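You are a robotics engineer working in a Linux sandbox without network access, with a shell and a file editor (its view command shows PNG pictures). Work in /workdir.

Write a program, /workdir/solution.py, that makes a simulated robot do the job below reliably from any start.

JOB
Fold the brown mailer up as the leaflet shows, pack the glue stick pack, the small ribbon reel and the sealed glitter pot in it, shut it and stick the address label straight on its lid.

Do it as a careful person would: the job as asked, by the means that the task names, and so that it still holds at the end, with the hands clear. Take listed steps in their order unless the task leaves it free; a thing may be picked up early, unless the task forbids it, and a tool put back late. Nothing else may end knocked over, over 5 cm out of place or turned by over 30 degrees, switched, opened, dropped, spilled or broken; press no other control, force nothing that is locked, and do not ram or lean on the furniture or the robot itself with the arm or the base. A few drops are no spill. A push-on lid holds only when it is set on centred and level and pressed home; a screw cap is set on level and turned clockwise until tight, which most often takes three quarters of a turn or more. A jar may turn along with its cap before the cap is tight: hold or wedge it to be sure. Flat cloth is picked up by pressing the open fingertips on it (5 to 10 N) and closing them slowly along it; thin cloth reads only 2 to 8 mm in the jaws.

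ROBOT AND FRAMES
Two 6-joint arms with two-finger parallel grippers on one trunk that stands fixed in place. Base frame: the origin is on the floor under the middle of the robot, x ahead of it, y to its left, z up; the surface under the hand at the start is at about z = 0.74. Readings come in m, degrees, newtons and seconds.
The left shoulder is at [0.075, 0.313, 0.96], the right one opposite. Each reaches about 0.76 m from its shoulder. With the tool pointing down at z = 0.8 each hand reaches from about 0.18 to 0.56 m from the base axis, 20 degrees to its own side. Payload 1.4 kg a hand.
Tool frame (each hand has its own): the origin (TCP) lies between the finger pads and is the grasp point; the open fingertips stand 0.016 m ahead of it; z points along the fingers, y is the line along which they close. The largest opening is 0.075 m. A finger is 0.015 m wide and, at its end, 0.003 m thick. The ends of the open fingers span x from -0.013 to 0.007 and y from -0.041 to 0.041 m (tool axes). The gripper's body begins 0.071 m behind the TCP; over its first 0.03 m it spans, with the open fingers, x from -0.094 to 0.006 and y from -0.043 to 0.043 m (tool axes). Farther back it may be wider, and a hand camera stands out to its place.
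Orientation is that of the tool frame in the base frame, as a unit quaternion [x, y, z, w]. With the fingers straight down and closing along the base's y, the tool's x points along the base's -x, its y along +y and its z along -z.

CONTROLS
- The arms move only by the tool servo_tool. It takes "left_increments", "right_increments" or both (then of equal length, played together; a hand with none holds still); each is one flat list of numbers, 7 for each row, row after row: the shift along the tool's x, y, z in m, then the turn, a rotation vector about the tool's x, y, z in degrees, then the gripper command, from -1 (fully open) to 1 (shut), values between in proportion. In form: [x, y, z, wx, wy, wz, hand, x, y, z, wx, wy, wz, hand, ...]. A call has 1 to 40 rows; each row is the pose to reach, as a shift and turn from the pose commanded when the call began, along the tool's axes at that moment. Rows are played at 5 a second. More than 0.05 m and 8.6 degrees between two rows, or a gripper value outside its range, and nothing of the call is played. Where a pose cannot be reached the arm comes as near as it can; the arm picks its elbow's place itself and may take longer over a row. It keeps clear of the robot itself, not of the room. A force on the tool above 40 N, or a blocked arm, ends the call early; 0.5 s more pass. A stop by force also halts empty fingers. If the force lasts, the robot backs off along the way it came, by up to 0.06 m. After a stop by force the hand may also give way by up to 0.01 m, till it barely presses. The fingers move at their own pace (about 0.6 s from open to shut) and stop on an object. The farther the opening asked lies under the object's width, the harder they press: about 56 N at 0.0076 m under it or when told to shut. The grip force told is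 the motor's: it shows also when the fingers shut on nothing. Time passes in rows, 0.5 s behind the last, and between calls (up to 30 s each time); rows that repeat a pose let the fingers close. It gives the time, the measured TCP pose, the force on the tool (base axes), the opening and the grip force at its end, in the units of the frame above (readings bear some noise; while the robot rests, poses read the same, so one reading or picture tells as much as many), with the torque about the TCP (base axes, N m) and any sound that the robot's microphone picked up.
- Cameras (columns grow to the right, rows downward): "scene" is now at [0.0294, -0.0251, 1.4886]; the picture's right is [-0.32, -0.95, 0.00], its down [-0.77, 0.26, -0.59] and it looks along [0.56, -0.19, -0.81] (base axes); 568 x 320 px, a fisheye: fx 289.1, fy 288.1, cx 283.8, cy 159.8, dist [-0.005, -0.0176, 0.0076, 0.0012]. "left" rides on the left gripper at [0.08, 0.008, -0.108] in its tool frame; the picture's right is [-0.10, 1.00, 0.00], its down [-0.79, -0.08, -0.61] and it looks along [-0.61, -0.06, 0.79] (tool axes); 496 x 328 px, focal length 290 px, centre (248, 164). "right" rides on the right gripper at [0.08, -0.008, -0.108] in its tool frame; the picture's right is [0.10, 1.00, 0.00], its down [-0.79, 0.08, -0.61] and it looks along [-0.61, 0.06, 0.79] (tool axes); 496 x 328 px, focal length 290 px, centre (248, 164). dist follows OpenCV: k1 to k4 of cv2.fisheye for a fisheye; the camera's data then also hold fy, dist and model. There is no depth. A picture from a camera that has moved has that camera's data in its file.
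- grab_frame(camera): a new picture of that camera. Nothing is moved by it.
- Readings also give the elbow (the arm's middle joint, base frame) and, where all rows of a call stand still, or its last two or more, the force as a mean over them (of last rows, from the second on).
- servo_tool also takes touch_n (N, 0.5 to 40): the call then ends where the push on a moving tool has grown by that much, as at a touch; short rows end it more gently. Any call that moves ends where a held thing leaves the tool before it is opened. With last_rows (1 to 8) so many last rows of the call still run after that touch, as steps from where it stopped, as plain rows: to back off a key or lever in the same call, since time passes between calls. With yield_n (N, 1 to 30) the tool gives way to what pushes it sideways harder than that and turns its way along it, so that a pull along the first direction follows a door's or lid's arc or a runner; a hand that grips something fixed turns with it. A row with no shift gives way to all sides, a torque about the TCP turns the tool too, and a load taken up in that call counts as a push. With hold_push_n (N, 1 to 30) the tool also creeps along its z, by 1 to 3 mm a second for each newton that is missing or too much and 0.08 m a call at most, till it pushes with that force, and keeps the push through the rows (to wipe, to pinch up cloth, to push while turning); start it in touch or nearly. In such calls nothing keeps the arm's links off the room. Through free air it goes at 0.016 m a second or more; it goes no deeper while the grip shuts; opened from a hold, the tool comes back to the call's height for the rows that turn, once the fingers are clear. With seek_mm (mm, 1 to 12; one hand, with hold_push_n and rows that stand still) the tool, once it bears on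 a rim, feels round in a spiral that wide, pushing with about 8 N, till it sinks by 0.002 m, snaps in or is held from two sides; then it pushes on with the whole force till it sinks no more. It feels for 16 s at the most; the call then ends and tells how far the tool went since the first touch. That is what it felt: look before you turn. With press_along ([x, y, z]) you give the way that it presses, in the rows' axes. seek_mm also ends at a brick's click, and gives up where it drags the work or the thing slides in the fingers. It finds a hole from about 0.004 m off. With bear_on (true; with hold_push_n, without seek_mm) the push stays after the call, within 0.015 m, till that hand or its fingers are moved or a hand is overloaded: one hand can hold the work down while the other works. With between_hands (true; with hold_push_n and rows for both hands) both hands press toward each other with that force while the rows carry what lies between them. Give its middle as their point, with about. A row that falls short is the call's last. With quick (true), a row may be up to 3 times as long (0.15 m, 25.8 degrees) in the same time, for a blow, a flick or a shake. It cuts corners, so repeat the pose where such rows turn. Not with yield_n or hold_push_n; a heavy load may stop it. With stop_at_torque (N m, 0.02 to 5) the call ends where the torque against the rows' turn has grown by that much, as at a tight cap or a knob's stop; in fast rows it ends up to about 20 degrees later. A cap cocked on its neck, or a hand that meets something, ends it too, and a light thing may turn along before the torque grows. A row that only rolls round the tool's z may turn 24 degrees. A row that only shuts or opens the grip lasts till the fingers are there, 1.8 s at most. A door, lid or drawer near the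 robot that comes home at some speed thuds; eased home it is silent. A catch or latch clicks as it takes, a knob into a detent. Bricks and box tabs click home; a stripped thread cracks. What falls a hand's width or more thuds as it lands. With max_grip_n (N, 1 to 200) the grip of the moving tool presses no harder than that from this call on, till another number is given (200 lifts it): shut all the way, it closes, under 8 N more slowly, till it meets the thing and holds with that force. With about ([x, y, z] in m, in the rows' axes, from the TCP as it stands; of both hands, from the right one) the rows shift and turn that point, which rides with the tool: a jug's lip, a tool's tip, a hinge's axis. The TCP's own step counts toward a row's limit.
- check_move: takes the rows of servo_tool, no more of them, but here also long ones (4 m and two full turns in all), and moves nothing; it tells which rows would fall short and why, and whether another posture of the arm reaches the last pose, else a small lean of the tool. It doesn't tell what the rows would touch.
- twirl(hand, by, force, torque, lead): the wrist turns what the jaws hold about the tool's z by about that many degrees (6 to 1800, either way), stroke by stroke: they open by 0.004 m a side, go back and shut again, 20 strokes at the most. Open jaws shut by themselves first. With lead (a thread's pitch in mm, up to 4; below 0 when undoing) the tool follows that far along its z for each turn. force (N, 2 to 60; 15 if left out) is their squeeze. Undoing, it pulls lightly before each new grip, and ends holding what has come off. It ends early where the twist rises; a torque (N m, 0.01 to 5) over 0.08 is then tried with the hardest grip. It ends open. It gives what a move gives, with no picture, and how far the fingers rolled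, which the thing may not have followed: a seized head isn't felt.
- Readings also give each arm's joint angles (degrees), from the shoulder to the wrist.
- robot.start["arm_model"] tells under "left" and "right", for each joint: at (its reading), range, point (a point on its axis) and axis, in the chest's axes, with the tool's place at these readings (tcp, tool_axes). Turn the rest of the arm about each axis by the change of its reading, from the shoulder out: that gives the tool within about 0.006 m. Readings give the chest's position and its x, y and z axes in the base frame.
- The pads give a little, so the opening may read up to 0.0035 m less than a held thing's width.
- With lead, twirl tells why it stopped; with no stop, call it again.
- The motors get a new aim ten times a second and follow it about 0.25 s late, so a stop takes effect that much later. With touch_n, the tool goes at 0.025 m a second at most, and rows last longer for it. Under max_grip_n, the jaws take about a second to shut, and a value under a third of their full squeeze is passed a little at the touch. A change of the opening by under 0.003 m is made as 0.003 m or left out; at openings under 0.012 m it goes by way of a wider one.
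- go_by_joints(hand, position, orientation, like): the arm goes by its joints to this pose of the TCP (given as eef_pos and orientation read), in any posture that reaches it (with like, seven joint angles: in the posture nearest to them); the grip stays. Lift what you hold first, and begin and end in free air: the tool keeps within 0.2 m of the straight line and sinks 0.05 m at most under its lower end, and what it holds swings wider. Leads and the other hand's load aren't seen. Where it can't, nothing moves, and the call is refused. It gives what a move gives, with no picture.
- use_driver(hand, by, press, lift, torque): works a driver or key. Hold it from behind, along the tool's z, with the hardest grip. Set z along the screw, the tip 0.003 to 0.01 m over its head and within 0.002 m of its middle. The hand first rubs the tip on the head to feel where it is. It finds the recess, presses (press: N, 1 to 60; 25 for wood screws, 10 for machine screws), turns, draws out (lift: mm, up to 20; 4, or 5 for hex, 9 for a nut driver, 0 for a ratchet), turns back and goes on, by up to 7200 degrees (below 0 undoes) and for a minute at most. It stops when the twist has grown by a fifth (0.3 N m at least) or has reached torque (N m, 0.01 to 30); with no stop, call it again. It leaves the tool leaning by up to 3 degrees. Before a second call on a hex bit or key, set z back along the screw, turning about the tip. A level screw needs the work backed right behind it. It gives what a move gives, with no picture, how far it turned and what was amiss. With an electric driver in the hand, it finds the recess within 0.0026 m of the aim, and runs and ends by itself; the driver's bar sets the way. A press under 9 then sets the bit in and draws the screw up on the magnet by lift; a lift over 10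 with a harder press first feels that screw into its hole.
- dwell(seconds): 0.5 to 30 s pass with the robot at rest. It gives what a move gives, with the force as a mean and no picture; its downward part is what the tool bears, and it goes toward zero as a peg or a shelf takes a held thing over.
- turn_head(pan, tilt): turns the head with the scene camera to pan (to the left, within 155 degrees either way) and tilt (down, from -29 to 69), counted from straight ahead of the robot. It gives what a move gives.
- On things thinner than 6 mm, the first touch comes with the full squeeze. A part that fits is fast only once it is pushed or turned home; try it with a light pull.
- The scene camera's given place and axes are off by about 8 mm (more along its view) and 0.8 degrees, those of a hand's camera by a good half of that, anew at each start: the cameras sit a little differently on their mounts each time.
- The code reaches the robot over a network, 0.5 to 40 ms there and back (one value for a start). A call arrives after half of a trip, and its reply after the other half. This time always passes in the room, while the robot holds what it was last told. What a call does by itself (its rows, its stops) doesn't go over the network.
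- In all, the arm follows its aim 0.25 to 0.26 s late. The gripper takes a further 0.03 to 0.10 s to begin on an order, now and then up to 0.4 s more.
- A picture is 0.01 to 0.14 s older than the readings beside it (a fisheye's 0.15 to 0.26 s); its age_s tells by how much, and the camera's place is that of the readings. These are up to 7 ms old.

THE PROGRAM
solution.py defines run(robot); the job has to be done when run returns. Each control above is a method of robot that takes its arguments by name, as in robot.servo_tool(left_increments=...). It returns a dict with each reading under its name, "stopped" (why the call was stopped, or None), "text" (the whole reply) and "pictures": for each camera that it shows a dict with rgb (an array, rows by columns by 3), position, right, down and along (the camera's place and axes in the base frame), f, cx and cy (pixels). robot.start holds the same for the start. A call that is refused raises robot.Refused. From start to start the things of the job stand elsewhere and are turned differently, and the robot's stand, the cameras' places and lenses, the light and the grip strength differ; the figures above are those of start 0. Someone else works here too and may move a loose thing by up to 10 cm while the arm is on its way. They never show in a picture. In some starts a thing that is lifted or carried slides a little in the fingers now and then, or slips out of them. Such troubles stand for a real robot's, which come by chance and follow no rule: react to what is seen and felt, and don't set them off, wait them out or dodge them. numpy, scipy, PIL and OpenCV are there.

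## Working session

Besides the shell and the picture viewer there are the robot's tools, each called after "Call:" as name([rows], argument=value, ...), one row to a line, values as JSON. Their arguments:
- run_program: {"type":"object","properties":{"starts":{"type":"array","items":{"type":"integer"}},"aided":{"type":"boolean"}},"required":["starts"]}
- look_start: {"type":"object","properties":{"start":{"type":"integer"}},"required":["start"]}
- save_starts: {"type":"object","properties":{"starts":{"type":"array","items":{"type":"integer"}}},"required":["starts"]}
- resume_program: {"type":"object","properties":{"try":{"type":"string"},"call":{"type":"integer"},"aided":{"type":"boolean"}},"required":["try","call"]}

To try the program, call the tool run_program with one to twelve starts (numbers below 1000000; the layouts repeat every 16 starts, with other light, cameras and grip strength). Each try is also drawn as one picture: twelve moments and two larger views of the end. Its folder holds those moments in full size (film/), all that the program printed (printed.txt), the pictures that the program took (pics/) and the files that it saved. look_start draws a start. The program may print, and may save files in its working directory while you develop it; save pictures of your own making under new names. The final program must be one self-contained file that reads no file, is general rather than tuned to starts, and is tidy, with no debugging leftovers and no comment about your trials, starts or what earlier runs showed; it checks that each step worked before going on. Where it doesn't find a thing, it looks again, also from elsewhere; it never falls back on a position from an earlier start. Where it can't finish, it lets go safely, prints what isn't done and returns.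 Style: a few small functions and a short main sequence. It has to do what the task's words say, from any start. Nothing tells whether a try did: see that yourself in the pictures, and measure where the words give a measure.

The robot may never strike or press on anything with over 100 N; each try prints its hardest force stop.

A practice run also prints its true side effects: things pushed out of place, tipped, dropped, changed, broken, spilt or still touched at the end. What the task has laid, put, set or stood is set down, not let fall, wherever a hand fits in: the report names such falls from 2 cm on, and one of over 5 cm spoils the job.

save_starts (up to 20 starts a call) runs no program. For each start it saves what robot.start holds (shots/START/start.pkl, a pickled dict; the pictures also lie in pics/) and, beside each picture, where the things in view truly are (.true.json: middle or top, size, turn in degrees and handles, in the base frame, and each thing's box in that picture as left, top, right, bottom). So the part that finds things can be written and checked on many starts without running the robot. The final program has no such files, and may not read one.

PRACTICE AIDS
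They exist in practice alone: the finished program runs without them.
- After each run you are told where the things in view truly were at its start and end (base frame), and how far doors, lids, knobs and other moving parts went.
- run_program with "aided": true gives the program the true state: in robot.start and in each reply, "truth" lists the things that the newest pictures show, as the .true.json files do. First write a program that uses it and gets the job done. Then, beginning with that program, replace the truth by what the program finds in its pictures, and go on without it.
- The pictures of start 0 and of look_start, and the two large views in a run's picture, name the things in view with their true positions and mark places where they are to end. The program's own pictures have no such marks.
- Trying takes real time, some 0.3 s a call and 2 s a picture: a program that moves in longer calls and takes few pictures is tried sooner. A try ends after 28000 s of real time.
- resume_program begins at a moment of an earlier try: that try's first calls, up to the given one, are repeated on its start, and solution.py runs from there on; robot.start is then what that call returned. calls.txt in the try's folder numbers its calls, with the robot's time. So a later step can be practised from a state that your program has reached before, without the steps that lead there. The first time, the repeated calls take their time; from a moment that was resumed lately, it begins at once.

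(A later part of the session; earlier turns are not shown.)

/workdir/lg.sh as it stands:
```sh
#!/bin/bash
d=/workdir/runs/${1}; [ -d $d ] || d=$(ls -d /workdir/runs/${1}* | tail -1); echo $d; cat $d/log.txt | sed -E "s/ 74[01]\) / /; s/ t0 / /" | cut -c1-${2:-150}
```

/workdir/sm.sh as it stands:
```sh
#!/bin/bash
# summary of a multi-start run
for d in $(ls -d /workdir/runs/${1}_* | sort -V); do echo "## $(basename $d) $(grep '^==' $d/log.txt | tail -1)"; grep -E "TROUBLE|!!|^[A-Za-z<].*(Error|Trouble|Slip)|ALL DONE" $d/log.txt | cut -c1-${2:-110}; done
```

Call:
run_program(starts=[18,19,20,21,24,25,26,27,28,29,17,22], aided=true)

```text
start 18: the program ran to its end; ended at 877 s after 433 calls; force stops 0; side effects: none; picture: runs/099_start18/film.png
truly, at the start (base frame, m): brown mailer middle [0.447, -0.11, 0.741], turned 163.0 degrees; glue stick pack middle [0.453, 0.117, 0.761], turned 0.0 degrees; brown mailer inside top [0.446, -0.114, 0.743], turned 163.0 degrees; small ribbon reel middle [0.348, 0.133, 0.764], turned 65.0 degrees; sealed glitter pot middle [0.504, 0.278, 0.76], turned 90.0 degrees; address label middle [0.395, -0.485, 0.815], turned -103.0 degrees; label feeder middle [0.439, -0.495, 0.777], turned -103.0 degrees; brown mailer right front ear middle [0.366, -0.006, 0.741], turned to -0.0 degrees (shut 90.0, open 0.0); order parts board middle [0.436, 0.193, 0.746], turned -96.0 degrees; brown mailer right inner wall middle [0.28, -0.061, 0.741], turned to -0.0 degrees (shut 90.0, open 0.0); brown mailer right wall top middle [0.308, -0.069, 0.741], turned to -0.0 degrees (shut 90.0, open 0.0); brown mailer right outer wall middle [0.337, -0.077, 0.741], turned to -0.0 degrees (shut 90.0, open 0.0); brown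 mailer front wall middle [0.469, -0.036, 0.741], turned to 0.0 degrees (shut 90.0, open 0.0); brown mailer tuck flap middle [0.382, -0.328, 0.741], turned to -0.0 degrees (shut 90.0, open 0.0); brown mailer right back ear middle [0.322, -0.153, 0.741], turned to 0.0 degrees (shut 90.0, open 0.0); brown mailer left front ear middle [0.572, -0.067, 0.741], turned to -0.0 degrees (shut 90.0, open 0.0)
truly, at the end (base frame, m): address label middle [0.419, -0.156, 0.794], turned -92.0 degrees; label feeder middle [0.439, -0.495, 0.777], turned -103.0 degrees; brown mailer right wall top middle [0.418, -0.217, 0.795], turned to 87.6 degrees (shut 90.0, open 0.0); brown mailer right outer wall middle [0.418, -0.221, 0.768], turned to 89.5 degrees (shut 90.0, open 0.0); brown mailer right inner wall middle [0.418, -0.213, 0.769], turned to 91.6 degrees (shut 90.0, open 0.0); order parts board middle [0.436, 0.193, 0.746], turned -96.0 degrees
truly, parts that move: brown mailer right front ear turns from 90 (shut) to 0 (open) degrees: -0 at the start, -20.2 to 165 on the way, 89.4 at the end; brown mailer right inner wall turns from 90 (shut) to 0 (open) degrees: -0 at the start, -0 to 106.6 on the way, 91.6 at the end; brown mailer right wall top turns from 90 (shut) to 0 (open) degrees: -0 at the start, -0 to 97.8 on the way, 87.6 at the end; brown mailer right outer wall turns from 90 (shut) to 0 (open) degrees: -0 at the start, -0.1 to 90.5 on the way, 89.5 at the end; brown mailer front wall turns from 90 (shut) to 0 (open) degrees: 0 at the start, 0 to 143.5 on the way, 89.3 at the end; brown mailer tuck flap turns from 90 (shut) to 0 (open) degrees: -0 at the start, -1.9 to 137.2 on the way, 88.1 at the end; brown mailer right back ear turns from 90 (shut) to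 0 (open) degrees: 0 at the start, -42.9 to 148 on the way, 89.4 at the end; brown mailer left front ear turns from 90 (shut) to 0 (open) degrees: -0 at the start, -20.2 to 159.9 on the way, 89.4 at the end

start 19: the program ran to its end; ended at 1049 s after 505 calls; force stops 1, the hardest at 40 N; side effects: none; picture: runs/099_start19/film.png
truly, at the start (base frame, m): brown mailer middle [0.501, -0.127, 0.741], turned -15.0 degrees; glue stick pack middle [0.599, 0.298, 0.761], turned 120.0 degrees; brown mailer inside top [0.502, -0.123, 0.743], turned -15.0 degrees; small ribbon reel middle [0.427, 0.323, 0.764], turned -173.0 degrees; sealed glitter pot middle [0.367, 0.205, 0.765], turned -139.0 degrees; address label middle [0.436, -0.366, 0.815], turned -110.0 degrees; brown mailer left lid wing middle [0.448, 0.048, 0.741], turned to 0.0 degrees (shut 90.0, open 0.0); label feeder middle [0.479, -0.381, 0.777], turned -110.0 degrees; brown mailer left back ear middle [0.417, -0.025, 0.741], turned to 0.0 degrees (shut 90.0, open 0.0); order parts board middle [0.482, 0.251, 0.746], turned -92.0 degrees; brown mailer left inner wall middle [0.333, -0.082, 0.741], turned to -0.0 degrees (shut 90.0, open 0.0); brown mailer left wall top middle [0.361, -0.09, 0.741], turned to -0.0 degrees (shut 90.0, open 0.0); brown mailer left outer wall middle [0.39, -0.097, 0.741], turned to -0.0 degrees (shut 90.0, open 0.0); brown mailer tuck flap middle [0.559, 0.093, 0.741], turned to -0.0 degrees (shut 90.0, open 0.0); brown mailer lid middle [0.541, 0.023, 0.741], turned to -0.0 degrees (shut 90.0, open 0.0); brown mailer back wall middle [0.521, -0.051, 0.741], turned to -0.0 degrees (shut 90.0, open 0.0)
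truly, at the end (base frame, m): address label middle [0.418, -0.087, 0.794], turned -84.0 degrees; label feeder middle [0.479, -0.381, 0.777], turned -110.0 degrees; order parts board middle [0.482, 0.251, 0.746], turned -92.0 degrees
truly, parts that move: brown mailer left lid wing turns from 90 (shut) to 0 (open) degrees: 0 at the start, -0.1 to 172 on the way, 88.8 at the end; brown mailer left back ear turns from 90 (shut) to 0 (open) degrees: 0 at the start, -52.4 to 157 on the way, 89.4 at the end; brown mailer left inner wall turns from 90 (shut) to 0 (open) degrees: -0 at the start, -0 to 112.8 on the way, 84.6 at the end; brown mailer left wall top turns from 90 (shut) to 0 (open) degrees: -0 at the start, -0.1 to 99.2 on the way, 94.6 at the end; brown mailer left outer wall turns from 90 (shut) to 0 (open) degrees: -0 at the start, -0.1 to 90.5 on the way, 89.5 at the end; brown mailer tuck flap turns from 90 (shut) to 0 (open) degrees: -0 at the start, -2.2 to 136.5 on the way, 88.1 at the end; brown mailer lid turns from 90 (shut) to 0 (open) degrees: -0 at the start, -66.3 to 91.5 on the way, 91.4 at the end; brown mailer back wall turns from 90 (shut) to 0 (open) degrees: -0 at the start, -0 to 153 on the way, 91.2 at the end

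start 20: the program ran to its end; ended at 981 s after 475 calls; force stops 0; side effects: none; picture: runs/099_start20/film.png
truly, at the start (base frame, m): brown mailer middle [0.392, -0.023, 0.741], turned 8.0 degrees; glue stick pack middle [0.285, 0.384, 0.761], turned 71.0 degrees; brown mailer inside top [0.392, -0.019, 0.743], turned 8.0 degrees; small ribbon reel middle [0.352, 0.276, 0.764], turned -121.0 degrees; sealed glitter pot middle [0.372, 0.421, 0.765], turned -106.0 degrees; address label middle [0.322, -0.377, 0.815], turned -59.0 degrees; brown mailer left outer wall middle [0.279, -0.039, 0.741], turned to -0.0 degrees (shut 90.0, open 0.0); brown mailer left wall top middle [0.249, -0.043, 0.741], turned to -0.0 degrees (shut 90.0, open 0.0); brown mailer tuck flap middle [0.361, 0.202, 0.741], turned to -0.0 degrees (shut 90.0, open 0.0); brown mailer left inner wall middle [0.22, -0.047, 0.741], turned to -0.0 degrees (shut 90.0, open 0.0); brown mailer left front ear middle [0.297, -0.114, 0.741], turned to -0.0 degrees (shut 90.0, open 0.0); brown mailer left back ear middle [0.276, 0.038, 0.741], turned to 0.0 degrees (shut 90.0, open 0.0); brown mailer lid middle [0.371, 0.13, 0.741], turned to -0.0 degrees (shut 90.0, open 0.0); brown mailer left lid wing middle [0.276, 0.117, 0.741], turned to 0.0 degrees (shut 90.0, open 0.0); order parts board middle [0.388, 0.352, 0.746], turned -79.0 degrees; brown mailer front wall middle [0.403, -0.1, 0.741], turned to 0.0 degrees (shut 90.0, open 0.0)
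truly, at the end (base frame, m): address label middle [0.426, -0.047, 0.794], turned -87.0 degrees; label feeder middle [0.361, -0.354, 0.777], turned -59.0 degrees; order parts board middle [0.389, 0.352, 0.746], turned -79.0 degrees
truly, parts that move: brown mailer left outer wall turns from 90 (shut) to 0 (open) degrees: -0 at the start, -0.1 to 90.5 on the way, 89.5 at the end; brown mailer left wall top turns from 90 (shut) to 0 (open) degrees: -0 at the start, -0 to 99.3 on the way, 94.1 at the end; brown mailer tuck flap turns from 90 (shut) to 0 (open) degrees: -0 at the start, -2.5 to 135.3 on the way, 88 at the end; brown mailer left inner wall turns from 90 (shut) to 0 (open) degrees: -0 at the start, -0 to 109.4 on the way, 85.1 at the end; brown mailer left front ear turns from 90 (shut) to 0 (open) degrees: -0 at the start, -27.9 to 162.9 on the way, 89.4 at the end; brown mailer left back ear turns from 90 (shut) to 0 (open) degrees: 0 at the start, -28.8 to 152.4 on the way, 89.4 at the end; brown mailer lid turns from 90 (shut) to 0 (open) degrees: -0 at the start, -69.2 to 91.5 on the way, 91.5 at the end; brown mailer left lid wing turns from 90 (shut) to 0 (open) degrees: 0 at the start, -0.1 to 172 on the way, 88.8 at the end

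start 21: the program ran to its end; ended at 954 s after 473 calls; force stops 0; side effects: none; picture: runs/099_start21/film.png
truly, at the start (base frame, m): brown mailer middle [0.433, -0.063, 0.741], turned 133.0 degrees; glue stick pack middle [0.402, 0.225, 0.761], turned -56.0 degrees; brown mailer inside top [0.43, -0.065, 0.743], turned 133.0 degrees; small ribbon reel middle [0.309, 0.156, 0.761], turned -132.0 degrees; sealed glitter pot middle [0.333, 0.304, 0.765], turned -148.0 degrees; address label middle [0.361, -0.404, 0.815], turned -75.0 degrees; brown mailer lid middle [0.321, -0.168, 0.741], turned to -0.0 degrees (shut 90.0, open 0.0); brown mailer right lid wing middle [0.254, -0.099, 0.741], turned to 0.0 degrees (shut 90.0, open 0.0); brown mailer back wall middle [0.376, -0.116, 0.741], turned to -0.0 degrees (shut 90.0, open 0.0); brown mailer right back ear middle [0.304, -0.037, 0.741], turned to 0.0 degrees (shut 90.0, open 0.0); brown mailer tuck flap middle [0.268, -0.218, 0.741], turned to -0.0 degrees (shut 90.0, open 0.0); brown mailer left lid wing middle [0.386, -0.239, 0.741], turned to 0.0 degrees (shut 90.0, open 0.0); brown mailer right outer wall middle [0.355, 0.021, 0.741], turned to -0.0 degrees (shut 90.0, open 0.0); brown mailer left back ear middle [0.451, -0.193, 0.741], turned to 0.0 degrees (shut 90.0, open 0.0); brown mailer right wall top middle [0.334, 0.043, 0.741], turned to -0.0 degrees (shut 90.0, open 0.0); brown mailer right inner wall middle [0.314, 0.064, 0.741], turned to -0.0 degrees (shut 90.0, open 0.0)
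truly, at the end (base frame, m): address label middle [0.478, -0.113, 0.794], turned -98.0 degrees; label feeder middle [0.405, -0.392, 0.777], turned -75.0 degrees; order parts board middle [0.351, 0.228, 0.746], turned -115.0 degrees
truly, parts that move: brown mailer lid turns from 90 (shut) to 0 (open) degrees: -0 at the start, -66.9 to 91.5 on the way, 91.5 at the end; brown mailer right lid wing turns from 90 (shut) to 0 (open) degrees: 0 at the start, 0 to 172 on the way, 88.8 at the end; brown mailer back wall turns from 90 (shut) to 0 (open) degrees: -0 at the start, -0 to 149.1 on the way, 91.2 at the end; brown mailer right back ear turns from 90 (shut) to 0 (open) degrees: 0 at the start, -37.6 to 153.6 on the way, 89.4 at the end; brown mailer tuck flap turns from 90 (shut) to 0 (open) degrees: -0 at the start, -9.6 to 135.8 on the way, 88 at the end; brown mailer left lid wing turns from 90 (shut) to 0 (open) degrees: 0 at the start, 0 to 172 on the way, 88.8 at the end; brown mailer right outer wall turns from 90 (shut) to 0 (open) degrees: -0 at the start, -0.1 to 90.5 on the way, 89.5 at the end; brown mailer left back ear turns from 90 (shut) to 0 (open) degrees: 0 at the start, -37.6 to 127.3 on the way, 89.4 at the end

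start 24: the program ran to its end; ended at 943 s after 462 calls; force stops 2, the hardest at 40 N; side effects: none; picture: runs/099_start24/film.png
truly, at the start (base frame, m): brown mailer middle [0.435, -0.077, 0.741], turned -104.0 degrees; glue stick pack middle [0.566, 0.317, 0.761], turned -85.0 degrees; brown mailer inside top [0.438, -0.078, 0.743], turned -104.0 degrees; small ribbon reel middle [0.447, 0.254, 0.764], turned -3.0 degrees; sealed glitter pot middle [0.425, 0.343, 0.765], turned -71.0 degrees; address label middle [0.511, -0.366, 0.815], turned -82.0 degrees; brown mailer right inner wall middle [0.392, -0.246, 0.741], turned to -0.0 degrees (shut 90.0, open 0.0); brown mailer right wall top middle [0.399, -0.218, 0.741], turned to -0.0 degrees (shut 90.0, open 0.0); label feeder middle [0.556, -0.359, 0.777], turned -82.0 degrees; brown mailer right outer wall middle [0.407, -0.189, 0.741], turned to -0.0 degrees (shut 90.0, open 0.0); brown mailer right front ear middle [0.334, -0.163, 0.741], turned to -0.0 degrees (shut 90.0, open 0.0); order parts board middle [0.453, 0.322, 0.746], turned -98.0 degrees; brown mailer right back ear middle [0.483, -0.2, 0.741], turned to 0.0 degrees (shut 90.0, open 0.0); brown mailer right lid wing middle [0.562, -0.208, 0.741], turned to 0.0 degrees (shut 90.0, open 0.0)
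truly, at the end (base frame, m): address label middle [0.423, -0.072, 0.794], turned -92.0 degrees; order parts board middle [0.453, 0.322, 0.746], turned -98.0 degrees; label feeder middle [0.556, -0.359, 0.777], turned -82.0 degrees
truly, parts that move: brown mailer right inner wall turns from 90 (shut) to 0 (open) degrees: -0 at the start, -0 to 111.3 on the way, 93.4 at the end; brown mailer right wall top turns from 90 (shut) to 0 (open) degrees: -0 at the start, -0 to 99.2 on the way, 85.8 at the end; brown mailer right outer wall turns from 90 (shut) to 0 (open) degrees: -0 at the start, -0.1 to 90.5 on the way, 89.5 at the end; brown mailer right front ear turns from 90 (shut) to 0 (open) degrees: -0 at the start, -30.4 to 158.4 on the way, 89.4 at the end; brown mailer right back ear turns from 90 (shut) to 0 (open) degrees: 0 at the start, -51.7 to 158.7 on the way, 89.4 at the end; brown mailer right lid wing turns from 90 (shut) to 0 (open) degrees: 0 at the start, 0 to 172 on the way, 88.8 at the end; brown mailer front wall turns from 90 (shut) to 0 (open) degrees: 0 at the start, 0 to 147.5 on the way, 89.3 at the end; brown mailer back wall turns from 90 (shut) to 0 (open) degrees: -0 at the start, -0 to 152.8 on the way, 91.2 at the end

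start 25: the program ran to its end; ended at 875 s after 435 calls; force stops 0; side effects: none; picture: runs/099_start25/film.png
truly, at the start (base frame, m): brown mailer middle [0.428, 0.02, 0.741], turned -122.0 degrees; glue stick pack middle [0.567, 0.437, 0.757], turned -169.0 degrees; brown mailer inside top [0.431, 0.018, 0.743], turned -122.0 degrees; small ribbon reel middle [0.495, 0.286, 0.764], turned 36.0 degrees; sealed glitter pot middle [0.448, 0.405, 0.765], turned 146.0 degrees; address label middle [0.488, -0.289, 0.815], turned -122.0 degrees; order parts board middle [0.49, 0.346, 0.746], turned -90.0 degrees; brown mailer left front ear middle [0.419, 0.151, 0.741], turned to -0.0 degrees (shut 90.0, open 0.0); brown mailer left inner wall middle [0.519, 0.168, 0.741], turned to -0.0 degrees (shut 90.0, open 0.0); brown mailer left wall top middle [0.504, 0.143, 0.741], turned to -0.0 degrees (shut 90.0, open 0.0); brown mailer left outer wall middle [0.488, 0.118, 0.741], turned to -0.0 degrees (shut 90.0, open 0.0); label feeder middle [0.527, -0.314, 0.777], turned -122.0 degrees; brown mailer front wall middle [0.362, 0.061, 0.741], turned to 0.0 degrees (shut 90.0, open 0.0); brown mailer right inner wall middle [0.336, -0.128, 0.741], turned to -0.0 degrees (shut 90.0, open 0.0); brown mailer left back ear middle [0.549, 0.071, 0.741], turned to 0.0 degrees (shut 90.0, open 0.0); brown mailer right wall top middle [0.351, -0.103, 0.741], turned to -0.0 degrees (shut 90.0, open 0.0)
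truly, at the end (base frame, m): address label middle [0.416, -0.012, 0.794], turned -85.0 degrees; order parts board middle [0.49, 0.345, 0.746], turned -90.0 degrees; label feeder middle [0.527, -0.314, 0.777], turned -122.0 degrees
truly, parts that move: brown mailer left front ear turns from 90 (shut) to 0 (open) degrees: -0 at the start, -27.9 to 162.2 on the way, 89.4 at the end; brown mailer left inner wall turns from 90 (shut) to 0 (open) degrees: -0 at the start, -0 to 110.8 on the way, 85.3 at the end; brown mailer left wall top turns from 90 (shut) to 0 (open) degrees: -0 at the start, -0 to 99.3 on the way, 93.9 at the end; brown mailer left outer wall turns from 90 (shut) to 0 (open) degrees: -0 at the start, -0.1 to 90.5 on the way, 89.5 at the end; brown mailer front wall turns from 90 (shut) to 0 (open) degrees: 0 at the start, 0 to 146.7 on the way, 89.3 at the end; brown mailer right inner wall turns from 90 (shut) to 0 (open) degrees: -0 at the start, -0 to 113.5 on the way, 90.3 at the end; brown mailer left back ear turns from 90 (shut) to 0 (open) degrees: 0 at the start, -66.9 to 153.5 on the way, 89.4 at the end; brown mailer right wall top turns from 90 (shut) to 0 (open) degrees: -0 at the start, -0.1 to 99.3 on the way, 88.9 at the end

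start 26: the program ran to its end; ended at 942 s after 473 calls; force stops 0; side effects: none; picture: runs/099_start26/film.png
truly, at the start (base frame, m): brown mailer middle [0.334, -0.08, 0.741], turned -132.0 degrees; glue stick pack middle [0.442, 0.246, 0.761], turned -96.0 degrees; brown mailer inside top [0.337, -0.083, 0.743], turned -132.0 degrees; small ribbon reel middle [0.218, 0.183, 0.76], turned 42.0 degrees; sealed glitter pot middle [0.372, 0.235, 0.765], turned -140.0 degrees; address label middle [0.312, -0.443, 0.815], turned -110.0 degrees; brown mailer right outer wall middle [0.257, -0.166, 0.741], turned to -0.0 degrees (shut 90.0, open 0.0); brown mailer back wall middle [0.392, -0.132, 0.741], turned to -0.0 degrees (shut 90.0, open 0.0); brown mailer right back ear middle [0.32, -0.211, 0.741], turned to 0.0 degrees (shut 90.0, open 0.0); brown mailer front wall middle [0.276, -0.029, 0.741], turned to 0.0 degrees (shut 90.0, open 0.0); brown mailer right wall top middle [0.238, -0.189, 0.741], turned to -0.0 degrees (shut 90.0, open 0.0); brown mailer right front ear middle [0.205, -0.11, 0.741], turned to -0.0 degrees (shut 90.0, open 0.0); brown mailer right inner wall middle [0.218, -0.21, 0.741], turned to -0.0 degrees (shut 90.0, open 0.0); brown mailer lid middle [0.449, -0.183, 0.741], turned to -0.0 degrees (shut 90.0, open 0.0); brown mailer right lid wing middle [0.386, -0.255, 0.741], turned to 0.0 degrees (shut 90.0, open 0.0); brown mailer left outer wall middle [0.41, 0.006, 0.741], turned to -0.0 degrees (shut 90.0, open 0.0)
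truly, at the end (base frame, m): address label middle [0.425, -0.094, 0.794], turned -82.0 degrees; label feeder middle [0.355, -0.458, 0.777], turned -110.0 degrees; order parts board middle [0.357, 0.254, 0.746], turned -96.0 degrees; brown mailer right wall top middle [0.434, -0.158, 0.795], turned to 89.1 degrees (shut 90.0, open 0.0)
truly, parts that move: brown mailer right outer wall turns from 90 (shut) to 0 (open) degrees: -0 at the start, -0.1 to 90.5 on the way, 89.5 at the end; brown mailer back wall turns from 90 (shut) to 0 (open) degrees: -0 at the start, -0 to 149.5 on the way, 91.2 at the end; brown mailer right back ear turns from 90 (shut) to 0 (open) degrees: 0 at the start, -39.3 to 151.7 on the way, 89.4 at the end; brown mailer front wall turns from 90 (shut) to 0 (open) degrees: 0 at the start, 0 to 144.3 on the way, 89.3 at the end; brown mailer right wall top turns from 90 (shut) to 0 (open) degrees: -0 at the start, -0 to 97.7 on the way, 89.1 at the end; brown mailer right front ear turns from 90 (shut) to 0 (open) degrees: -0 at the start, -22.3 to 163.3 on the way, 89.4 at the end; brown mailer right inner wall turns from 90 (shut) to 0 (open) degrees: -0 at the start, -1 to 109.7 on the way, 90.2 at the end; brown mailer lid turns from 90 (shut) to 0 (open) degrees: -0 at the start, -65.6 to 91.5 on the way, 91.4 at the end

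start 27: the program ran to its end; ended at 974 s after 472 calls; force stops 0; side effects: none; picture: runs/099_start27/film.png
truly, at the start (base frame, m): brown mailer middle [0.447, -0.06, 0.741], turned 43.0 degrees; glue stick pack middle [0.493, 0.396, 0.754], turned 174.0 degrees; brown mailer inside top [0.445, -0.057, 0.743], turned 43.0 degrees; small ribbon reel middle [0.292, 0.367, 0.761], turned -98.0 degrees; sealed glitter pot middle [0.489, 0.279, 0.765], turned 4.0 degrees; address label middle [0.387, -0.323, 0.815], turned -59.0 degrees; label feeder middle [0.426, -0.299, 0.777], turned -59.0 degrees; brown mailer tuck flap middle [0.291, 0.105, 0.741], turned to -0.0 degrees (shut 90.0, open 0.0); brown mailer lid middle [0.341, 0.052, 0.741], turned to -0.0 degrees (shut 90.0, open 0.0); brown mailer right lid wing middle [0.41, 0.119, 0.741], turned to 0.0 degrees (shut 90.0, open 0.0); order parts board middle [0.393, 0.284, 0.746], turned -86.0 degrees; brown mailer left lid wing middle [0.271, -0.013, 0.741], turned to 0.0 degrees (shut 90.0, open 0.0); brown mailer back wall middle [0.394, -0.003, 0.741], turned to -0.0 degrees (shut 90.0, open 0.0); brown mailer right back ear middle [0.473, 0.07, 0.741], turned to 0.0 degrees (shut 90.0, open 0.0); brown mailer left front ear middle [0.422, -0.189, 0.741], turned to -0.0 degrees (shut 90.0, open 0.0); brown mailer left back ear middle [0.317, -0.078, 0.741], turned to 0.0 degrees (shut 90.0, open 0.0)
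truly, at the end (base frame, m): address label middle [0.425, -0.027, 0.794], turned -87.0 degrees; label feeder middle [0.404, -0.314, 0.777], turned -41.0 degrees; order parts board middle [0.393, 0.285, 0.746], turned -86.0 degrees
truly, parts that move: brown mailer tuck flap turns from 90 (shut) to 0 (open) degrees: -0 at the start, -5.8 to 135.2 on the way, 88.1 at the end; brown mailer lid turns from 90 (shut) to 0 (open) degrees: -0 at the start, -68.8 to 91.5 on the way, 91.4 at the end; brown mailer right lid wing turns from 90 (shut) to 0 (open) degrees: 0 at the start, 0 to 172 on the way, 88.8 at the end; brown mailer left lid wing turns from 90 (shut) to 0 (open) degrees: 0 at the start, 0 to 172 on the way, 88.8 at the end; brown mailer back wall turns from 90 (shut) to 0 (open) degrees: -0 at the start, -0 to 153.3 on the way, 91.2 at the end; brown mailer right back ear turns from 90 (shut) to 0 (open) degrees: 0 at the start, -53.8 to 152.9 on the way, 89.4 at the end; brown mailer left front ear turns from 90 (shut) to 0 (open) degrees: -0 at the start, -26.7 to 159.2 on the way, 89.4 at the end; brown mailer left back ear turns from 90 (shut) to 0 (open) degrees: 0 at the start, -53.8 to 157 on the way, 89.4 at the end

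start 28: the program ran to its end; ended at 359 s after 158 calls; force stops 0; side effects: none; picture: runs/099_start28/film.png
truly, at the start (base frame, m): brown mailer middle [0.41, -0.102, 0.741], turned -108.0 degrees; glue stick pack middle [0.448, 0.138, 0.754], turned -11.0 degrees; brown mailer inside top [0.414, -0.103, 0.743], turned -108.0 degrees; small ribbon reel middle [0.347, 0.259, 0.76], turned -1.0 degrees; sealed glitter pot middle [0.562, 0.224, 0.765], turned 119.0 degrees; address label middle [0.428, -0.391, 0.815], turned -118.0 degrees; brown mailer right front ear middle [0.304, -0.18, 0.741], turned to -0.0 degrees (shut 90.0, open 0.0); brown mailer front wall middle [0.336, -0.078, 0.741], turned to 0.0 degrees (shut 90.0, open 0.0); brown mailer right outer wall middle [0.374, -0.211, 0.741], turned to -0.0 degrees (shut 90.0, open 0.0); brown mailer right wall top middle [0.365, -0.24, 0.741], turned to -0.0 degrees (shut 90.0, open 0.0); brown mailer right inner wall middle [0.355, -0.267, 0.741], turned to -0.0 degrees (shut 90.0, open 0.0); brown mailer left front ear middle [0.371, 0.024, 0.741], turned to -0.0 degrees (shut 90.0, open 0.0); brown mailer right back ear middle [0.449, -0.228, 0.741], turned to 0.0 degrees (shut 90.0, open 0.0); brown mailer back wall middle [0.484, -0.127, 0.741], turned to -0.0 degrees (shut 90.0, open 0.0); brown mailer left outer wall middle [0.446, 0.007, 0.741], turned to -0.0 degrees (shut 90.0, open 0.0); brown mailer left wall top middle [0.456, 0.035, 0.741], turned to -0.0 degrees (shut 90.0, open 0.0)
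truly, at the end (base frame, m): brown mailer middle [0.399, -0.084, 0.741], turned -90.0 degrees; glue stick pack middle [0.434, 0.145, 0.754], turned -9.0 degrees; brown mailer inside top [0.403, -0.085, 0.743], turned -90.0 degrees; small ribbon reel middle [0.347, 0.259, 0.76], turned -1.0 degrees; sealed glitter pot middle [0.562, 0.224, 0.765], turned 119.0 degrees; address label middle [0.428, -0.391, 0.815], turned -118.0 degrees; brown mailer right front ear middle [0.323, -0.192, 0.747], turned to -0.0 degrees (shut 90.0, open 0.0); brown mailer left front ear middle [0.324, 0.023, 0.747], turned to 0.0 degrees (shut 90.0, open 0.0); brown mailer right lid wing middle [0.476, -0.181, 0.842], turned to 0.3 degrees (shut 90.0, open 0.0); brown mailer right inner wall middle [0.399, -0.258, 0.742], turned to 0.2 degrees (shut 90.0, open 0.0); brown mailer left lid wing middle [0.477, 0.011, 0.842], turned to 0.1 degrees (shut 90.0, open 0.0); brown mailer left inner wall middle [0.4, 0.089, 0.742], turned to -0.0 degrees (shut 90.0, open 0.0); brown mailer right wall top middle [0.399, -0.229, 0.742], turned to -0.2 degrees (shut 90.0, open 0.0); brown mailer left wall top middle [0.4, 0.06, 0.742], turned to -0.0 degrees (shut 90.0, open 0.0); label feeder middle [0.469, -0.412, 0.777], turned -118.0 degrees; brown mailer right outer wall middle [0.399, -0.199, 0.742], turned to 0.1 degrees (shut 90.0, open 0.0)
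truly, parts that move: brown mailer right front ear turns from 90 (shut) to 0 (open) degrees: -0 at the start, -0 to -0 on the way, -0 at the end; brown mailer front wall turns from 90 (shut) to 0 (open) degrees: 0 at the start, 0 to 51.8 on the way, 13.4 at the end; brown mailer right outer wall turns from 90 (shut) to 0 (open) degrees: -0 at the start, -0 to 2.1 on the way, 0.1 at the end; brown mailer right wall top turns from 90 (shut) to 0 (open) degrees: -0 at the start, -0.2 to -0 on the way, -0.2 at the end; brown mailer right inner wall turns from 90 (shut) to 0 (open) degrees: -0 at the start, -0 to 0.2 on the way, 0.2 at the end; brown mailer left front ear turns from 90 (shut) to 0 (open) degrees: -0 at the start, -0 to -0 on the way, 0 at the end; brown mailer right back ear turns from 90 (shut) to 0 (open) degrees: 0 at the start, -48.1 to 0.2 on the way, -24.5 at the end; brown mailer back wall turns from 90 (shut) to 0 (open) degrees: -0 at the start, -0 to 151.8 on the way, 75.5 at the end

start 29: the program ran to its end; ended at 939 s after 453 calls; force stops 0; side effects: none; picture: runs/099_start29/film.png
truly, at the start (base frame, m): brown mailer middle [0.459, -0.019, 0.741], turned 58.0 degrees; glue stick pack middle [0.516, 0.359, 0.761], turned 117.0 degrees; brown mailer inside top [0.456, -0.017, 0.743], turned 58.0 degrees; small ribbon reel middle [0.42, 0.268, 0.761], turned 2.0 degrees; sealed glitter pot middle [0.349, 0.375, 0.765], turned 128.0 degrees; address label middle [0.439, -0.329, 0.815], turned -97.0 degrees; brown mailer right lid wing middle [0.378, 0.144, 0.741], turned to 0.0 degrees (shut 90.0, open 0.0); brown mailer tuck flap middle [0.266, 0.1, 0.741], turned to -0.0 degrees (shut 90.0, open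 0.0); brown mailer lid middle [0.328, 0.062, 0.741], turned to -0.0 degrees (shut 90.0, open 0.0); brown mailer right back ear middle [0.451, 0.112, 0.741], turned to 0.0 degrees (shut 90.0, open 0.0); order parts board middle [0.39, 0.352, 0.746], turned -73.0 degrees; label feeder middle [0.484, -0.335, 0.777], turned -97.0 degrees; brown mailer back wall middle [0.393, 0.022, 0.741], turned to -0.0 degrees (shut 90.0, open 0.0); brown mailer right outer wall middle [0.52, 0.078, 0.741], turned to -0.0 degrees (shut 90.0, open 0.0); brown mailer right wall top middle [0.536, 0.104, 0.741], turned to -0.0 degrees (shut 90.0, open 0.0); brown mailer right inner wall middle [0.551, 0.128, 0.741], turned to -0.0 degrees (shut 90.0, open 0.0)
truly, at the end (base frame, m): address label middle [0.418, -0.036, 0.794], turned -87.0 degrees; order parts board middle [0.39, 0.352, 0.746], turned -73.0 degrees; label feeder middle [0.484, -0.335, 0.777], turned -97.0 degrees
truly, parts that move: brown mailer right lid wing turns from 90 (shut) to 0 (open) degrees: 0 at the start, 0 to 172 on the way, 88.8 at the end; brown mailer tuck flap turns from 90 (shut) to 0 (open) degrees: -0 at the start, -3 to 136.6 on the way, 88.1 at the end; brown mailer lid turns from 90 (shut) to 0 (open) degrees: -0 at the start, -64.3 to 91.5 on the way, 91.4 at the end; brown mailer right back ear turns from 90 (shut) to 0 (open) degrees: 0 at the start, -53.4 to 151 on the way, 89.4 at the end; brown mailer back wall turns from 90 (shut) to 0 (open) degrees: -0 at the start, -0 to 153.2 on the way, 91.2 at the end; brown mailer right outer wall turns from 90 (shut) to 0 (open) degrees: -0 at the start, -0.1 to 90.5 on the way, 89.5 at the end; brown mailer right wall top turns from 90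 (shut) to 0 (open) degrees: -0 at the start, -0 to 98.4 on the way, 89.9 at the end; brown mailer right inner wall turns from 90 (shut) to 0 (open) degrees: -0 at the start, -0 to 111.6 on the way, 89.4 at the end

start 17: the program ran to its end; ended at 883 s after 432 calls; force stops 0; side effects: none; picture: runs/099_start17/film.png
truly, at the start (base frame, m): brown mailer middle [0.471, -0.197, 0.741], turned -123.0 degrees; glue stick pack middle [0.633, 0.179, 0.761], turned -46.0 degrees; brown mailer inside top [0.474, -0.199, 0.743], turned -123.0 degrees; small ribbon reel middle [0.413, 0.123, 0.76], turned -8.0 degrees; sealed glitter pot middle [0.549, 0.278, 0.765], turned -108.0 degrees; address label middle [0.565, -0.491, 0.815], turned -65.0 degrees; brown mailer right front ear middle [0.348, -0.244, 0.741], turned to -0.0 degrees (shut 90.0, open 0.0); brown mailer front wall middle [0.405, -0.154, 0.741], turned to 0.0 degrees (shut 90.0, open 0.0); brown mailer right outer wall middle [0.408, -0.293, 0.741], turned to -0.0 degrees (shut 90.0, open 0.0); brown mailer right wall top middle [0.391, -0.318, 0.741], turned to -0.0 degrees (shut 90.0, open 0.0); brown mailer right inner wall middle [0.375, -0.342, 0.741], turned to -0.0 degrees (shut 90.0, open 0.0); brown mailer left front ear middle [0.465, -0.065, 0.741], turned to -0.0 degrees (shut 90.0, open 0.0); brown mailer right back ear middle [0.476, -0.328, 0.741], turned to 0.0 degrees (shut 90.0, open 0.0); brown mailer back wall middle [0.536, -0.239, 0.741], turned to -0.0 degrees (shut 90.0, open 0.0); order parts board middle [0.532, 0.213, 0.746], turned -91.0 degrees; brown mailer left outer wall middle [0.533, -0.1, 0.741], turned to -0.0 degrees (shut 90.0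, open 0.0)
truly, at the end (base frame, m): address label middle [0.415, -0.162, 0.794], turned -92.0 degrees; brown mailer right wall top middle [0.416, -0.225, 0.795], turned to 86.2 degrees (shut 90.0, open 0.0); brown mailer right inner wall middle [0.416, -0.222, 0.769], turned to 93.0 degrees (shut 90.0, open 0.0); label feeder middle [0.606, -0.472, 0.777], turned -65.0 degrees; brown mailer front wall middle [0.366, -0.139, 0.768], turned to 89.2 degrees (shut 90.0, open 0.0)
truly, parts that move: brown mailer right front ear turns from 90 (shut) to 0 (open) degrees: -0 at the start, -22.1 to 154.2 on the way, 89.4 at the end; brown mailer front wall turns from 90 (shut) to 0 (open) degrees: 0 at the start, 0 to 144.2 on the way, 89.2 at the end; brown mailer right outer wall turns from 90 (shut) to 0 (open) degrees: -0 at the start, -0.1 to 90.5 on the way, 89.5 at the end; brown mailer right wall top turns from 90 (shut) to 0 (open) degrees: -0 at the start, -0 to 98 on the way, 86.2 at the end; brown mailer right inner wall turns from 90 (shut) to 0 (open) degrees: -0 at the start, -2.5 to 110.7 on the way, 93 at the end; brown mailer left front ear turns from 90 (shut) to 0 (open) degrees: -0 at the start, -22.1 to 156.8 on the way, 89.4 at the end; brown mailer right back ear turns from 90 (shut) to 0 (open) degrees: 0 at the start, -29.6 to 150.1 on the way, 89.4 at the end; brown mailer back wall turns from 90 (shut) to 0 (open) degrees: -0 at the start, -0 to 147.2 on the way, 91.3 at the end

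start 22: the program ran to its end; ended at 966 s after 499 calls; force stops 2, the hardest at 40 N; side effects: none; picture: runs/099_start22/film.png
truly, at the start (base frame, m): brown mailer middle [0.35, 0.024, 0.741], turned -157.0 degrees; glue stick pack middle [0.328, 0.304, 0.76], turned -124.0 degrees; brown mailer inside top [0.351, 0.02, 0.743], turned -157.0 degrees; small ribbon reel middle [0.437, 0.34, 0.764], turned 0.0 degrees; sealed glitter pot middle [0.318, 0.482, 0.76], turned -146.0 degrees; address label middle [0.319, -0.298, 0.815], turned -94.0 degrees; brown mailer right outer wall middle [0.244, -0.021, 0.741], turned to -0.0 degrees (shut 90.0, open 0.0); order parts board middle [0.401, 0.399, 0.746], turned -83.0 degrees; brown mailer right wall top middle [0.216, -0.033, 0.741], turned to -0.0 degrees (shut 90.0, open 0.0); brown mailer right back ear middle [0.281, -0.089, 0.741], turned to 0.0 degrees (shut 90.0, open 0.0); brown mailer right front ear middle [0.221, 0.052, 0.741], turned to -0.0 degrees (shut 90.0, open 0.0); brown mailer right inner wall middle [0.19, -0.044, 0.741], turned to -0.0 degrees (shut 90.0, open 0.0); brown mailer back wall middle [0.38, -0.048, 0.741], turned to -0.0 degrees (shut 90.0, open 0.0); brown mailer front wall middle [0.319, 0.095, 0.741], turned to 0.0 degrees (shut 90.0, open 0.0); brown mailer right lid wing middle [0.322, -0.157, 0.741], turned to 0.0 degrees (shut 90.0, open 0.0); brown mailer lid middle [0.41, -0.119, 0.741], turned to -0.0 degrees (shut 90.0, open 0.0)
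truly, at the end (base frame, m): address label middle [0.411, 0.005, 0.794], turned -88.0 degrees; order parts board middle [0.401, 0.399, 0.746], turned -83.0 degrees; label feeder middle [0.365, -0.301, 0.777], turned -94.0 degrees
truly, parts that move: brown mailer right outer wall turns from 90 (shut) to 0 (open) degrees: -0 at the start, -0.1 to 90.5 on the way, 89.5 at the end; brown mailer right wall top turns from 90 (shut) to 0 (open) degrees: -0 at the start, -0 to 99 on the way, 91.9 at the end; brown mailer right back ear turns from 90 (shut) to 0 (open) degrees: 0 at the start, -55.6 to 139.9 on the way, 89.4 at the end; brown mailer right front ear turns from 90 (shut) to 0 (open) degrees: -0 at the start, -27.9 to 160.4 on the way, 89.4 at the end; brown mailer right inner wall turns from 90 (shut) to 0 (open) degrees: -0 at the start, -2.2 to 106.8 on the way, 87.3 at the end; brown mailer back wall turns from 90 (shut) to 0 (open) degrees: -0 at the start, -0 to 153.9 on the way, 91.2 at the end; brown mailer front wall turns from 90 (shut) to 0 (open) degrees: 0 at the start, 0 to 146.7 on the way, 89.3 at the end; brown mailer right lid wing turns from 90 (shut) to 0 (open) degrees: 0 at the start, 0 to 172 on the way, 89.5 at the end
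```

```bash
cd /workdir && ./sm.sh 099 170; for d in runs/099_*; do echo $d $(grep "items" $d/log.txt | tail -1); done
```

```text
## 099_start17 == s18: call 431, t=0 s, real 2132 s
   TROUBLE inner
ALL DONE
## 099_start18 == s18: call 432, t=0 s, real 2150 s
   TROUBLE inner
ALL DONE
## 099_start19 == s18: call 504, t=0 s, real 2513 s
   TROUBLE the front did not stay bent
   TROUBLE inner
ALL DONE
## 099_start20 == s18: call 474, t=0 s, real 2317 s
   TROUBLE inner
ALL DONE
## 099_start21 == s18: call 472, t=0 s, real 2269 s
   TROUBLE the left wing did not stay bent
   TROUBLE inner
ALL DONE
## 099_start22 == s18: call 498, t=0 s, real 2329 s
   !! a move ended early: stopped in row 1 (right hand): the force on the tool passed its limit at 40 N (the readings are from after the stop); the commanded pose is now 
   TROUBLE a move ended early: stopped in row 1 (right hand): the force on the tool passed its limit at 40 N (the readings are from after the stop); the commanded pose is
   TROUBLE the right wing did not stay bent
   TROUBLE the jaws caught the feeder
   TROUBLE inner
ALL DONE
## 099_start24 == s18: call 461, t=0 s, real 2251 s
   !! a move ended early: stopped in row 16 (right hand): the force on the tool passed its limit at 40 N (the readings are from after the stop); the commanded pose is now
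   TROUBLE a move ended early: stopped in row 16 (right hand): the force on the tool passed its limit at 40 N (the readings are from after the stop); the commanded pose i
   TROUBLE the left back ear did not stay bent
   TROUBLE inner
ALL DONE
## 099_start25 == s18: call 434, t=0 s, real 2127 s
   TROUBLE inner
ALL DONE
## 099_start26 == s18: call 472, t=0 s, real 2237 s
   TROUBLE the left wing did not stay bent
   TROUBLE inner
ALL DONE
## 099_start27 == s18: call 471, t=0 s, real 2280 s
   TROUBLE inner
ALL DONE
## 099_start28 == s3: call 102, t=0 s, real 431 s
   TROUBLE the front did not stay bent
   TROUBLE the front did not stay bent
<run_path>.Trouble: the front did not stay bent
## 099_start29 == s18: call 452, t=0 s, real 2217 s
   TROUBLE inner
ALL DONE
runs/099_start17 items pack(-4 33 12) y-2 t0 reel(-20 -8 15) y109 t0 pot(43 -6 16) y-18 t0 label(23 -3 54) y-1 t3
runs/099_start18 items pack(5 33 12) y-2 t0 reel(-20 -8 15) y-177 t0 pot(46 -4 16) y-180 t0 label(24 -2 54) y0 t3
runs/099_start19 items pack(1 33 12) y-180 t0 reel(-23 -9 15) y-90 t0 pot(35 -14 16) y-37 t0 label(25 -1 54) y1 t3
runs/099_start20 items pack(0 32 12) y-2 t0 reel(-26 -10 15) y-32 t0 pot(34 -14 16) y-48 t0 label(24 -3 54) y-1 t3
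runs/099_start21 items pack(-2 33 12) y-2 t0 reel(-24 -9 15) y17 t0 pot(37 -19 16) y-85 t0 label(22 -1 54) y-1 t3
runs/099_start22 items pack(8 33 12) y176 t0 reel(-23 -8 15) y78 t0 pot(40 -8 16) y-102 t0 label(17 -6 54) y1 t3
runs/099_start24 items pack(-2 34 12) y178 t0 reel(-22 -6 15) y94 t0 pot(38 -11 16) y4 t0 label(24 -1 54) y-1 t3
runs/099_start25 items pack(4 32 12) y176 t0 reel(-25 -7 15) y126 t0 pot(34 -15 16) y-148 t0 label(23 2 54) y-1 t3
runs/099_start26 items pack(-0 32 12) y-180 t0 reel(-25 -8 24) y171 t21 pot(33 -21 16) y-44 t0 label(20 -1 54) y0 t3
runs/099_start27 items pack(2 35 17) y-180 t90 reel(-24 -10 15) y-74 t0 pot(35 -12 16) y87 t0 label(22 -0 54) y0 t3
runs/099_start28
runs/099_start29 items pack(3 33 12) y179 t0 reel(-23 -9 15) y95 t0 pot(36 -22 16) y-165 t0 label(23 -2 54) y-1 t3
```

View /workdir/runs/099_start18/film.png

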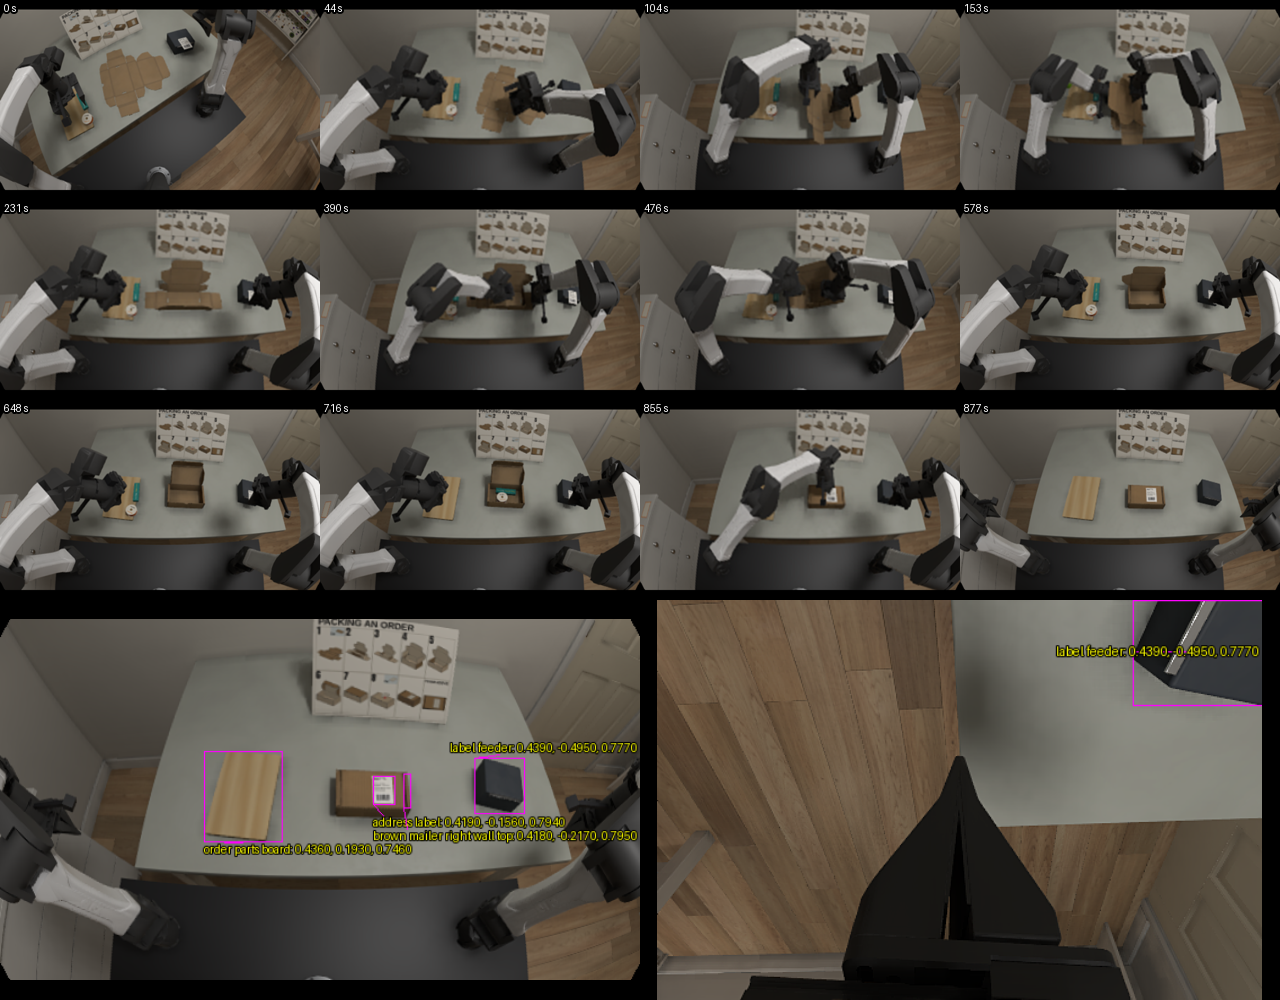

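```bash
cd /workdir && ./lg.sh 099_start28 170 | awk '/-- 2 /,0' | grep -v "look .* ok" | head -90
```

```text
-- 2 turning the mailer
93 carry: r(1 52 178) e(1 -0 1) F(0 -0 1) w75 | (381 -23 -176 LbackE=-25
94 grip r(2 52 176) F(0 0 0) w2.1/60N | (380 -23 742) -176 
95 carry: r(-65 70 177) e(-1 -1 -0) F(2 1 -0) w2/60N | (399 -85 742) -90 t1 
96 grip r(-64 71 177) F(1 0 -0) w40.0/0N | (399 -85 -90 back=89
97 carry: r(-63 102 216) e(-1 1 -0) F(2 -0 -2) w40 | (399 -85 -90 
102 SURVEY back 90>88/89 cpu0.9
== s3: call 102, t=0 s, real 431 s
-- 3 folding the front wall
103 come_down: l(-15 5 20) e(1 -3 1) F(-0 -0 1) w0 | (399 -85 -90 
104 press: l(-21 -1 -5) e(-5 -9 -12) F(-2 -1 12) w0 | (399 -84 -90 
105 nudge: r(44 28 135) e(-2 3 2) F(0 1 1) w0 | (399 -84 -90 
106 nudge: r(48 79 129) e(2 2 0) F(1 -2 1) w0 | (399 -84 -90 back=75
107 nudge: r(85 -0 172) e(2 -2 -2) F(-0 0 -0) w0 | (399 -84 -90 
108 let_go: l(-17 9 96) e(-1 1 -1) F(0 -0 -0) w0 | (399 -85 -90 
109 bend_front_wall: r(74 25 22) e(0 1 2) F(0 -3 2) w0 l(57 -84 38) e(1 -1 -0) F(-1 -0 0) w50 | (399 -85 -90 
110 press: r(77 25 2) e(4 2 -6) F(-0 -1 21) w0 | (399 -85 -90 
111 bend_front_wall: l(56 -87 21) e(-0 -3 2) F(-5 -4 4) w50 | (399 -85 -90 front=8
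112 bend: l(32 3 4) e(-37 12 -29) F(-2 -2 2) w20 | (399 -85 -90 front=16
113 bear: l(27 -15 11) e(-42 8 -43) F(0 1 -1) w20 | (399 -85 -90 
114 bear: l(27 -15 11) e(-42 8 -43) F(2 0 0) w20 | (399 -85 -90 
115 bear: l(27 -15 11) e(-42 8 -43) F(2 1 -1) w20 | (399 -85 -90 
116 wait 10 | (399 -85 -90 
117 bend: l(34 -85 104) e(-1 2 -2) F(2 2 -1) w29 | (399 -85 -90 
118 bend_front_wall: r(112 4 119) e(-2 1 0) F(-1 -0 -2) w0 | (399 -85 -90 
122 SURVEY back 76>75/76 front 88>15/16 cpu1.3
   TROUBLE the front did not stay bent
126 SURVEY back 75>75/76 front 15>15/16 cpu1.2
127 bend_front_wall: r(72 22 20) e(-1 -1 -1) F(1 -2 1) w0 l(54 -86 31) e(-2 -1 -1) F(-0 -1 1) w50 | (399 -85 -90 
128 press: r(77 23 3) e(3 0 -5) F(-1 -1 20) w0 | (399 -85 -90 
129 bend_front_wall: l(64 -82 20) e(8 4 9) F(-1 -1 1) w50 | (399 -85 -90 front=7
130 bend: l(34 3 3) e(-35 13 -30) F(-4 -3 3) w20 | (399 -85 -90 front=16
131 bear: l(26 -15 7) e(-43 8 -47) F(2 2 -0) w20 | (399 -85 -90 
132 bear: l(26 -15 7) e(-43 8 -47) F(2 1 0) w20 | (399 -85 -90 
133 bear: l(26 -15 7) e(-43 8 -47) F(1 1 -0) w20 | (399 -85 -90 
134 wait 10 | (399 -85 -90 
135 bend: l(35 -84 104) e(-1 3 -2) F(-3 -1 0) w30 | (399 -85 -90 
136 bend_front_wall: r(114 2 119) e(1 -1 0) F(-1 1 -0) w0 | (399 -85 -90 
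140 SURVEY back 75>75/76 front 88>14/16 cpu1.2
   TROUBLE the front did not stay bent
144 SURVEY back 75>75/76 front 14>14/16 cpu1.1
145 bend_front_wall: r(74 23 20) e(1 -0 -0) F(-0 -1 2) w0 l(56 -85 33) e(-0 1 2) F(-0 -1 3) w50 | (399 -85 -90 
146 press: r(76 22 3) e(2 -1 -5) F(2 -0 23) w0 | (399 -85 -90 
147 bend_front_wall: l(60 -83 18) e(4 3 7) F(-1 -1 3) w50 | (399 -85 -90 front=5
148 bend: l(32 3 3) e(-38 13 -30) F(-2 -1 4) w20 | (399 -85 -90 front=13
149 bear: l(25 -16 9) e(-44 8 -45) F(1 1 -2) w20 | (399 -85 -90 
150 bear: l(25 -16 9) e(-44 8 -45) F(1 1 0) w20 | (399 -85 -90 
151 bear: l(25 -16 9) e(-44 8 -45) F(1 2 -1) w20 | (399 -85 -90 
152 wait 10 | (399 -85 -90 
153 bend: l(37 -85 104) e(2 2 -1) F(2 1 -1) w30 | (399 -85 -90 
154 bend_front_wall: r(114 3 119) e(0 0 0) F(0 0 -1) w0 | (399 -84 -90 
158 SURVEY back 75>75/76 front 88>12/13 cpu1.2
Traceback (most recent call last):
  File "solution.py", line 1986, in run
    try: test(robot)
         ~~~~^^^^^^^
  File "solution.py", line 2034, in test
    def test(robot): go(robot)
                     ~~^^^^^^^
  File "solution.py", line 2030, in go
    log('--', k, step.name); carry_out(rig, step); mark(rig, f's{k + 1}')
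                             ~~~~~~~~~^^^^^^^^^^^
  File "solution.py", line 1898, in carry_out
    raise Trouble(trouble)
<run_path>.Trouble: the front did not stay bent
```

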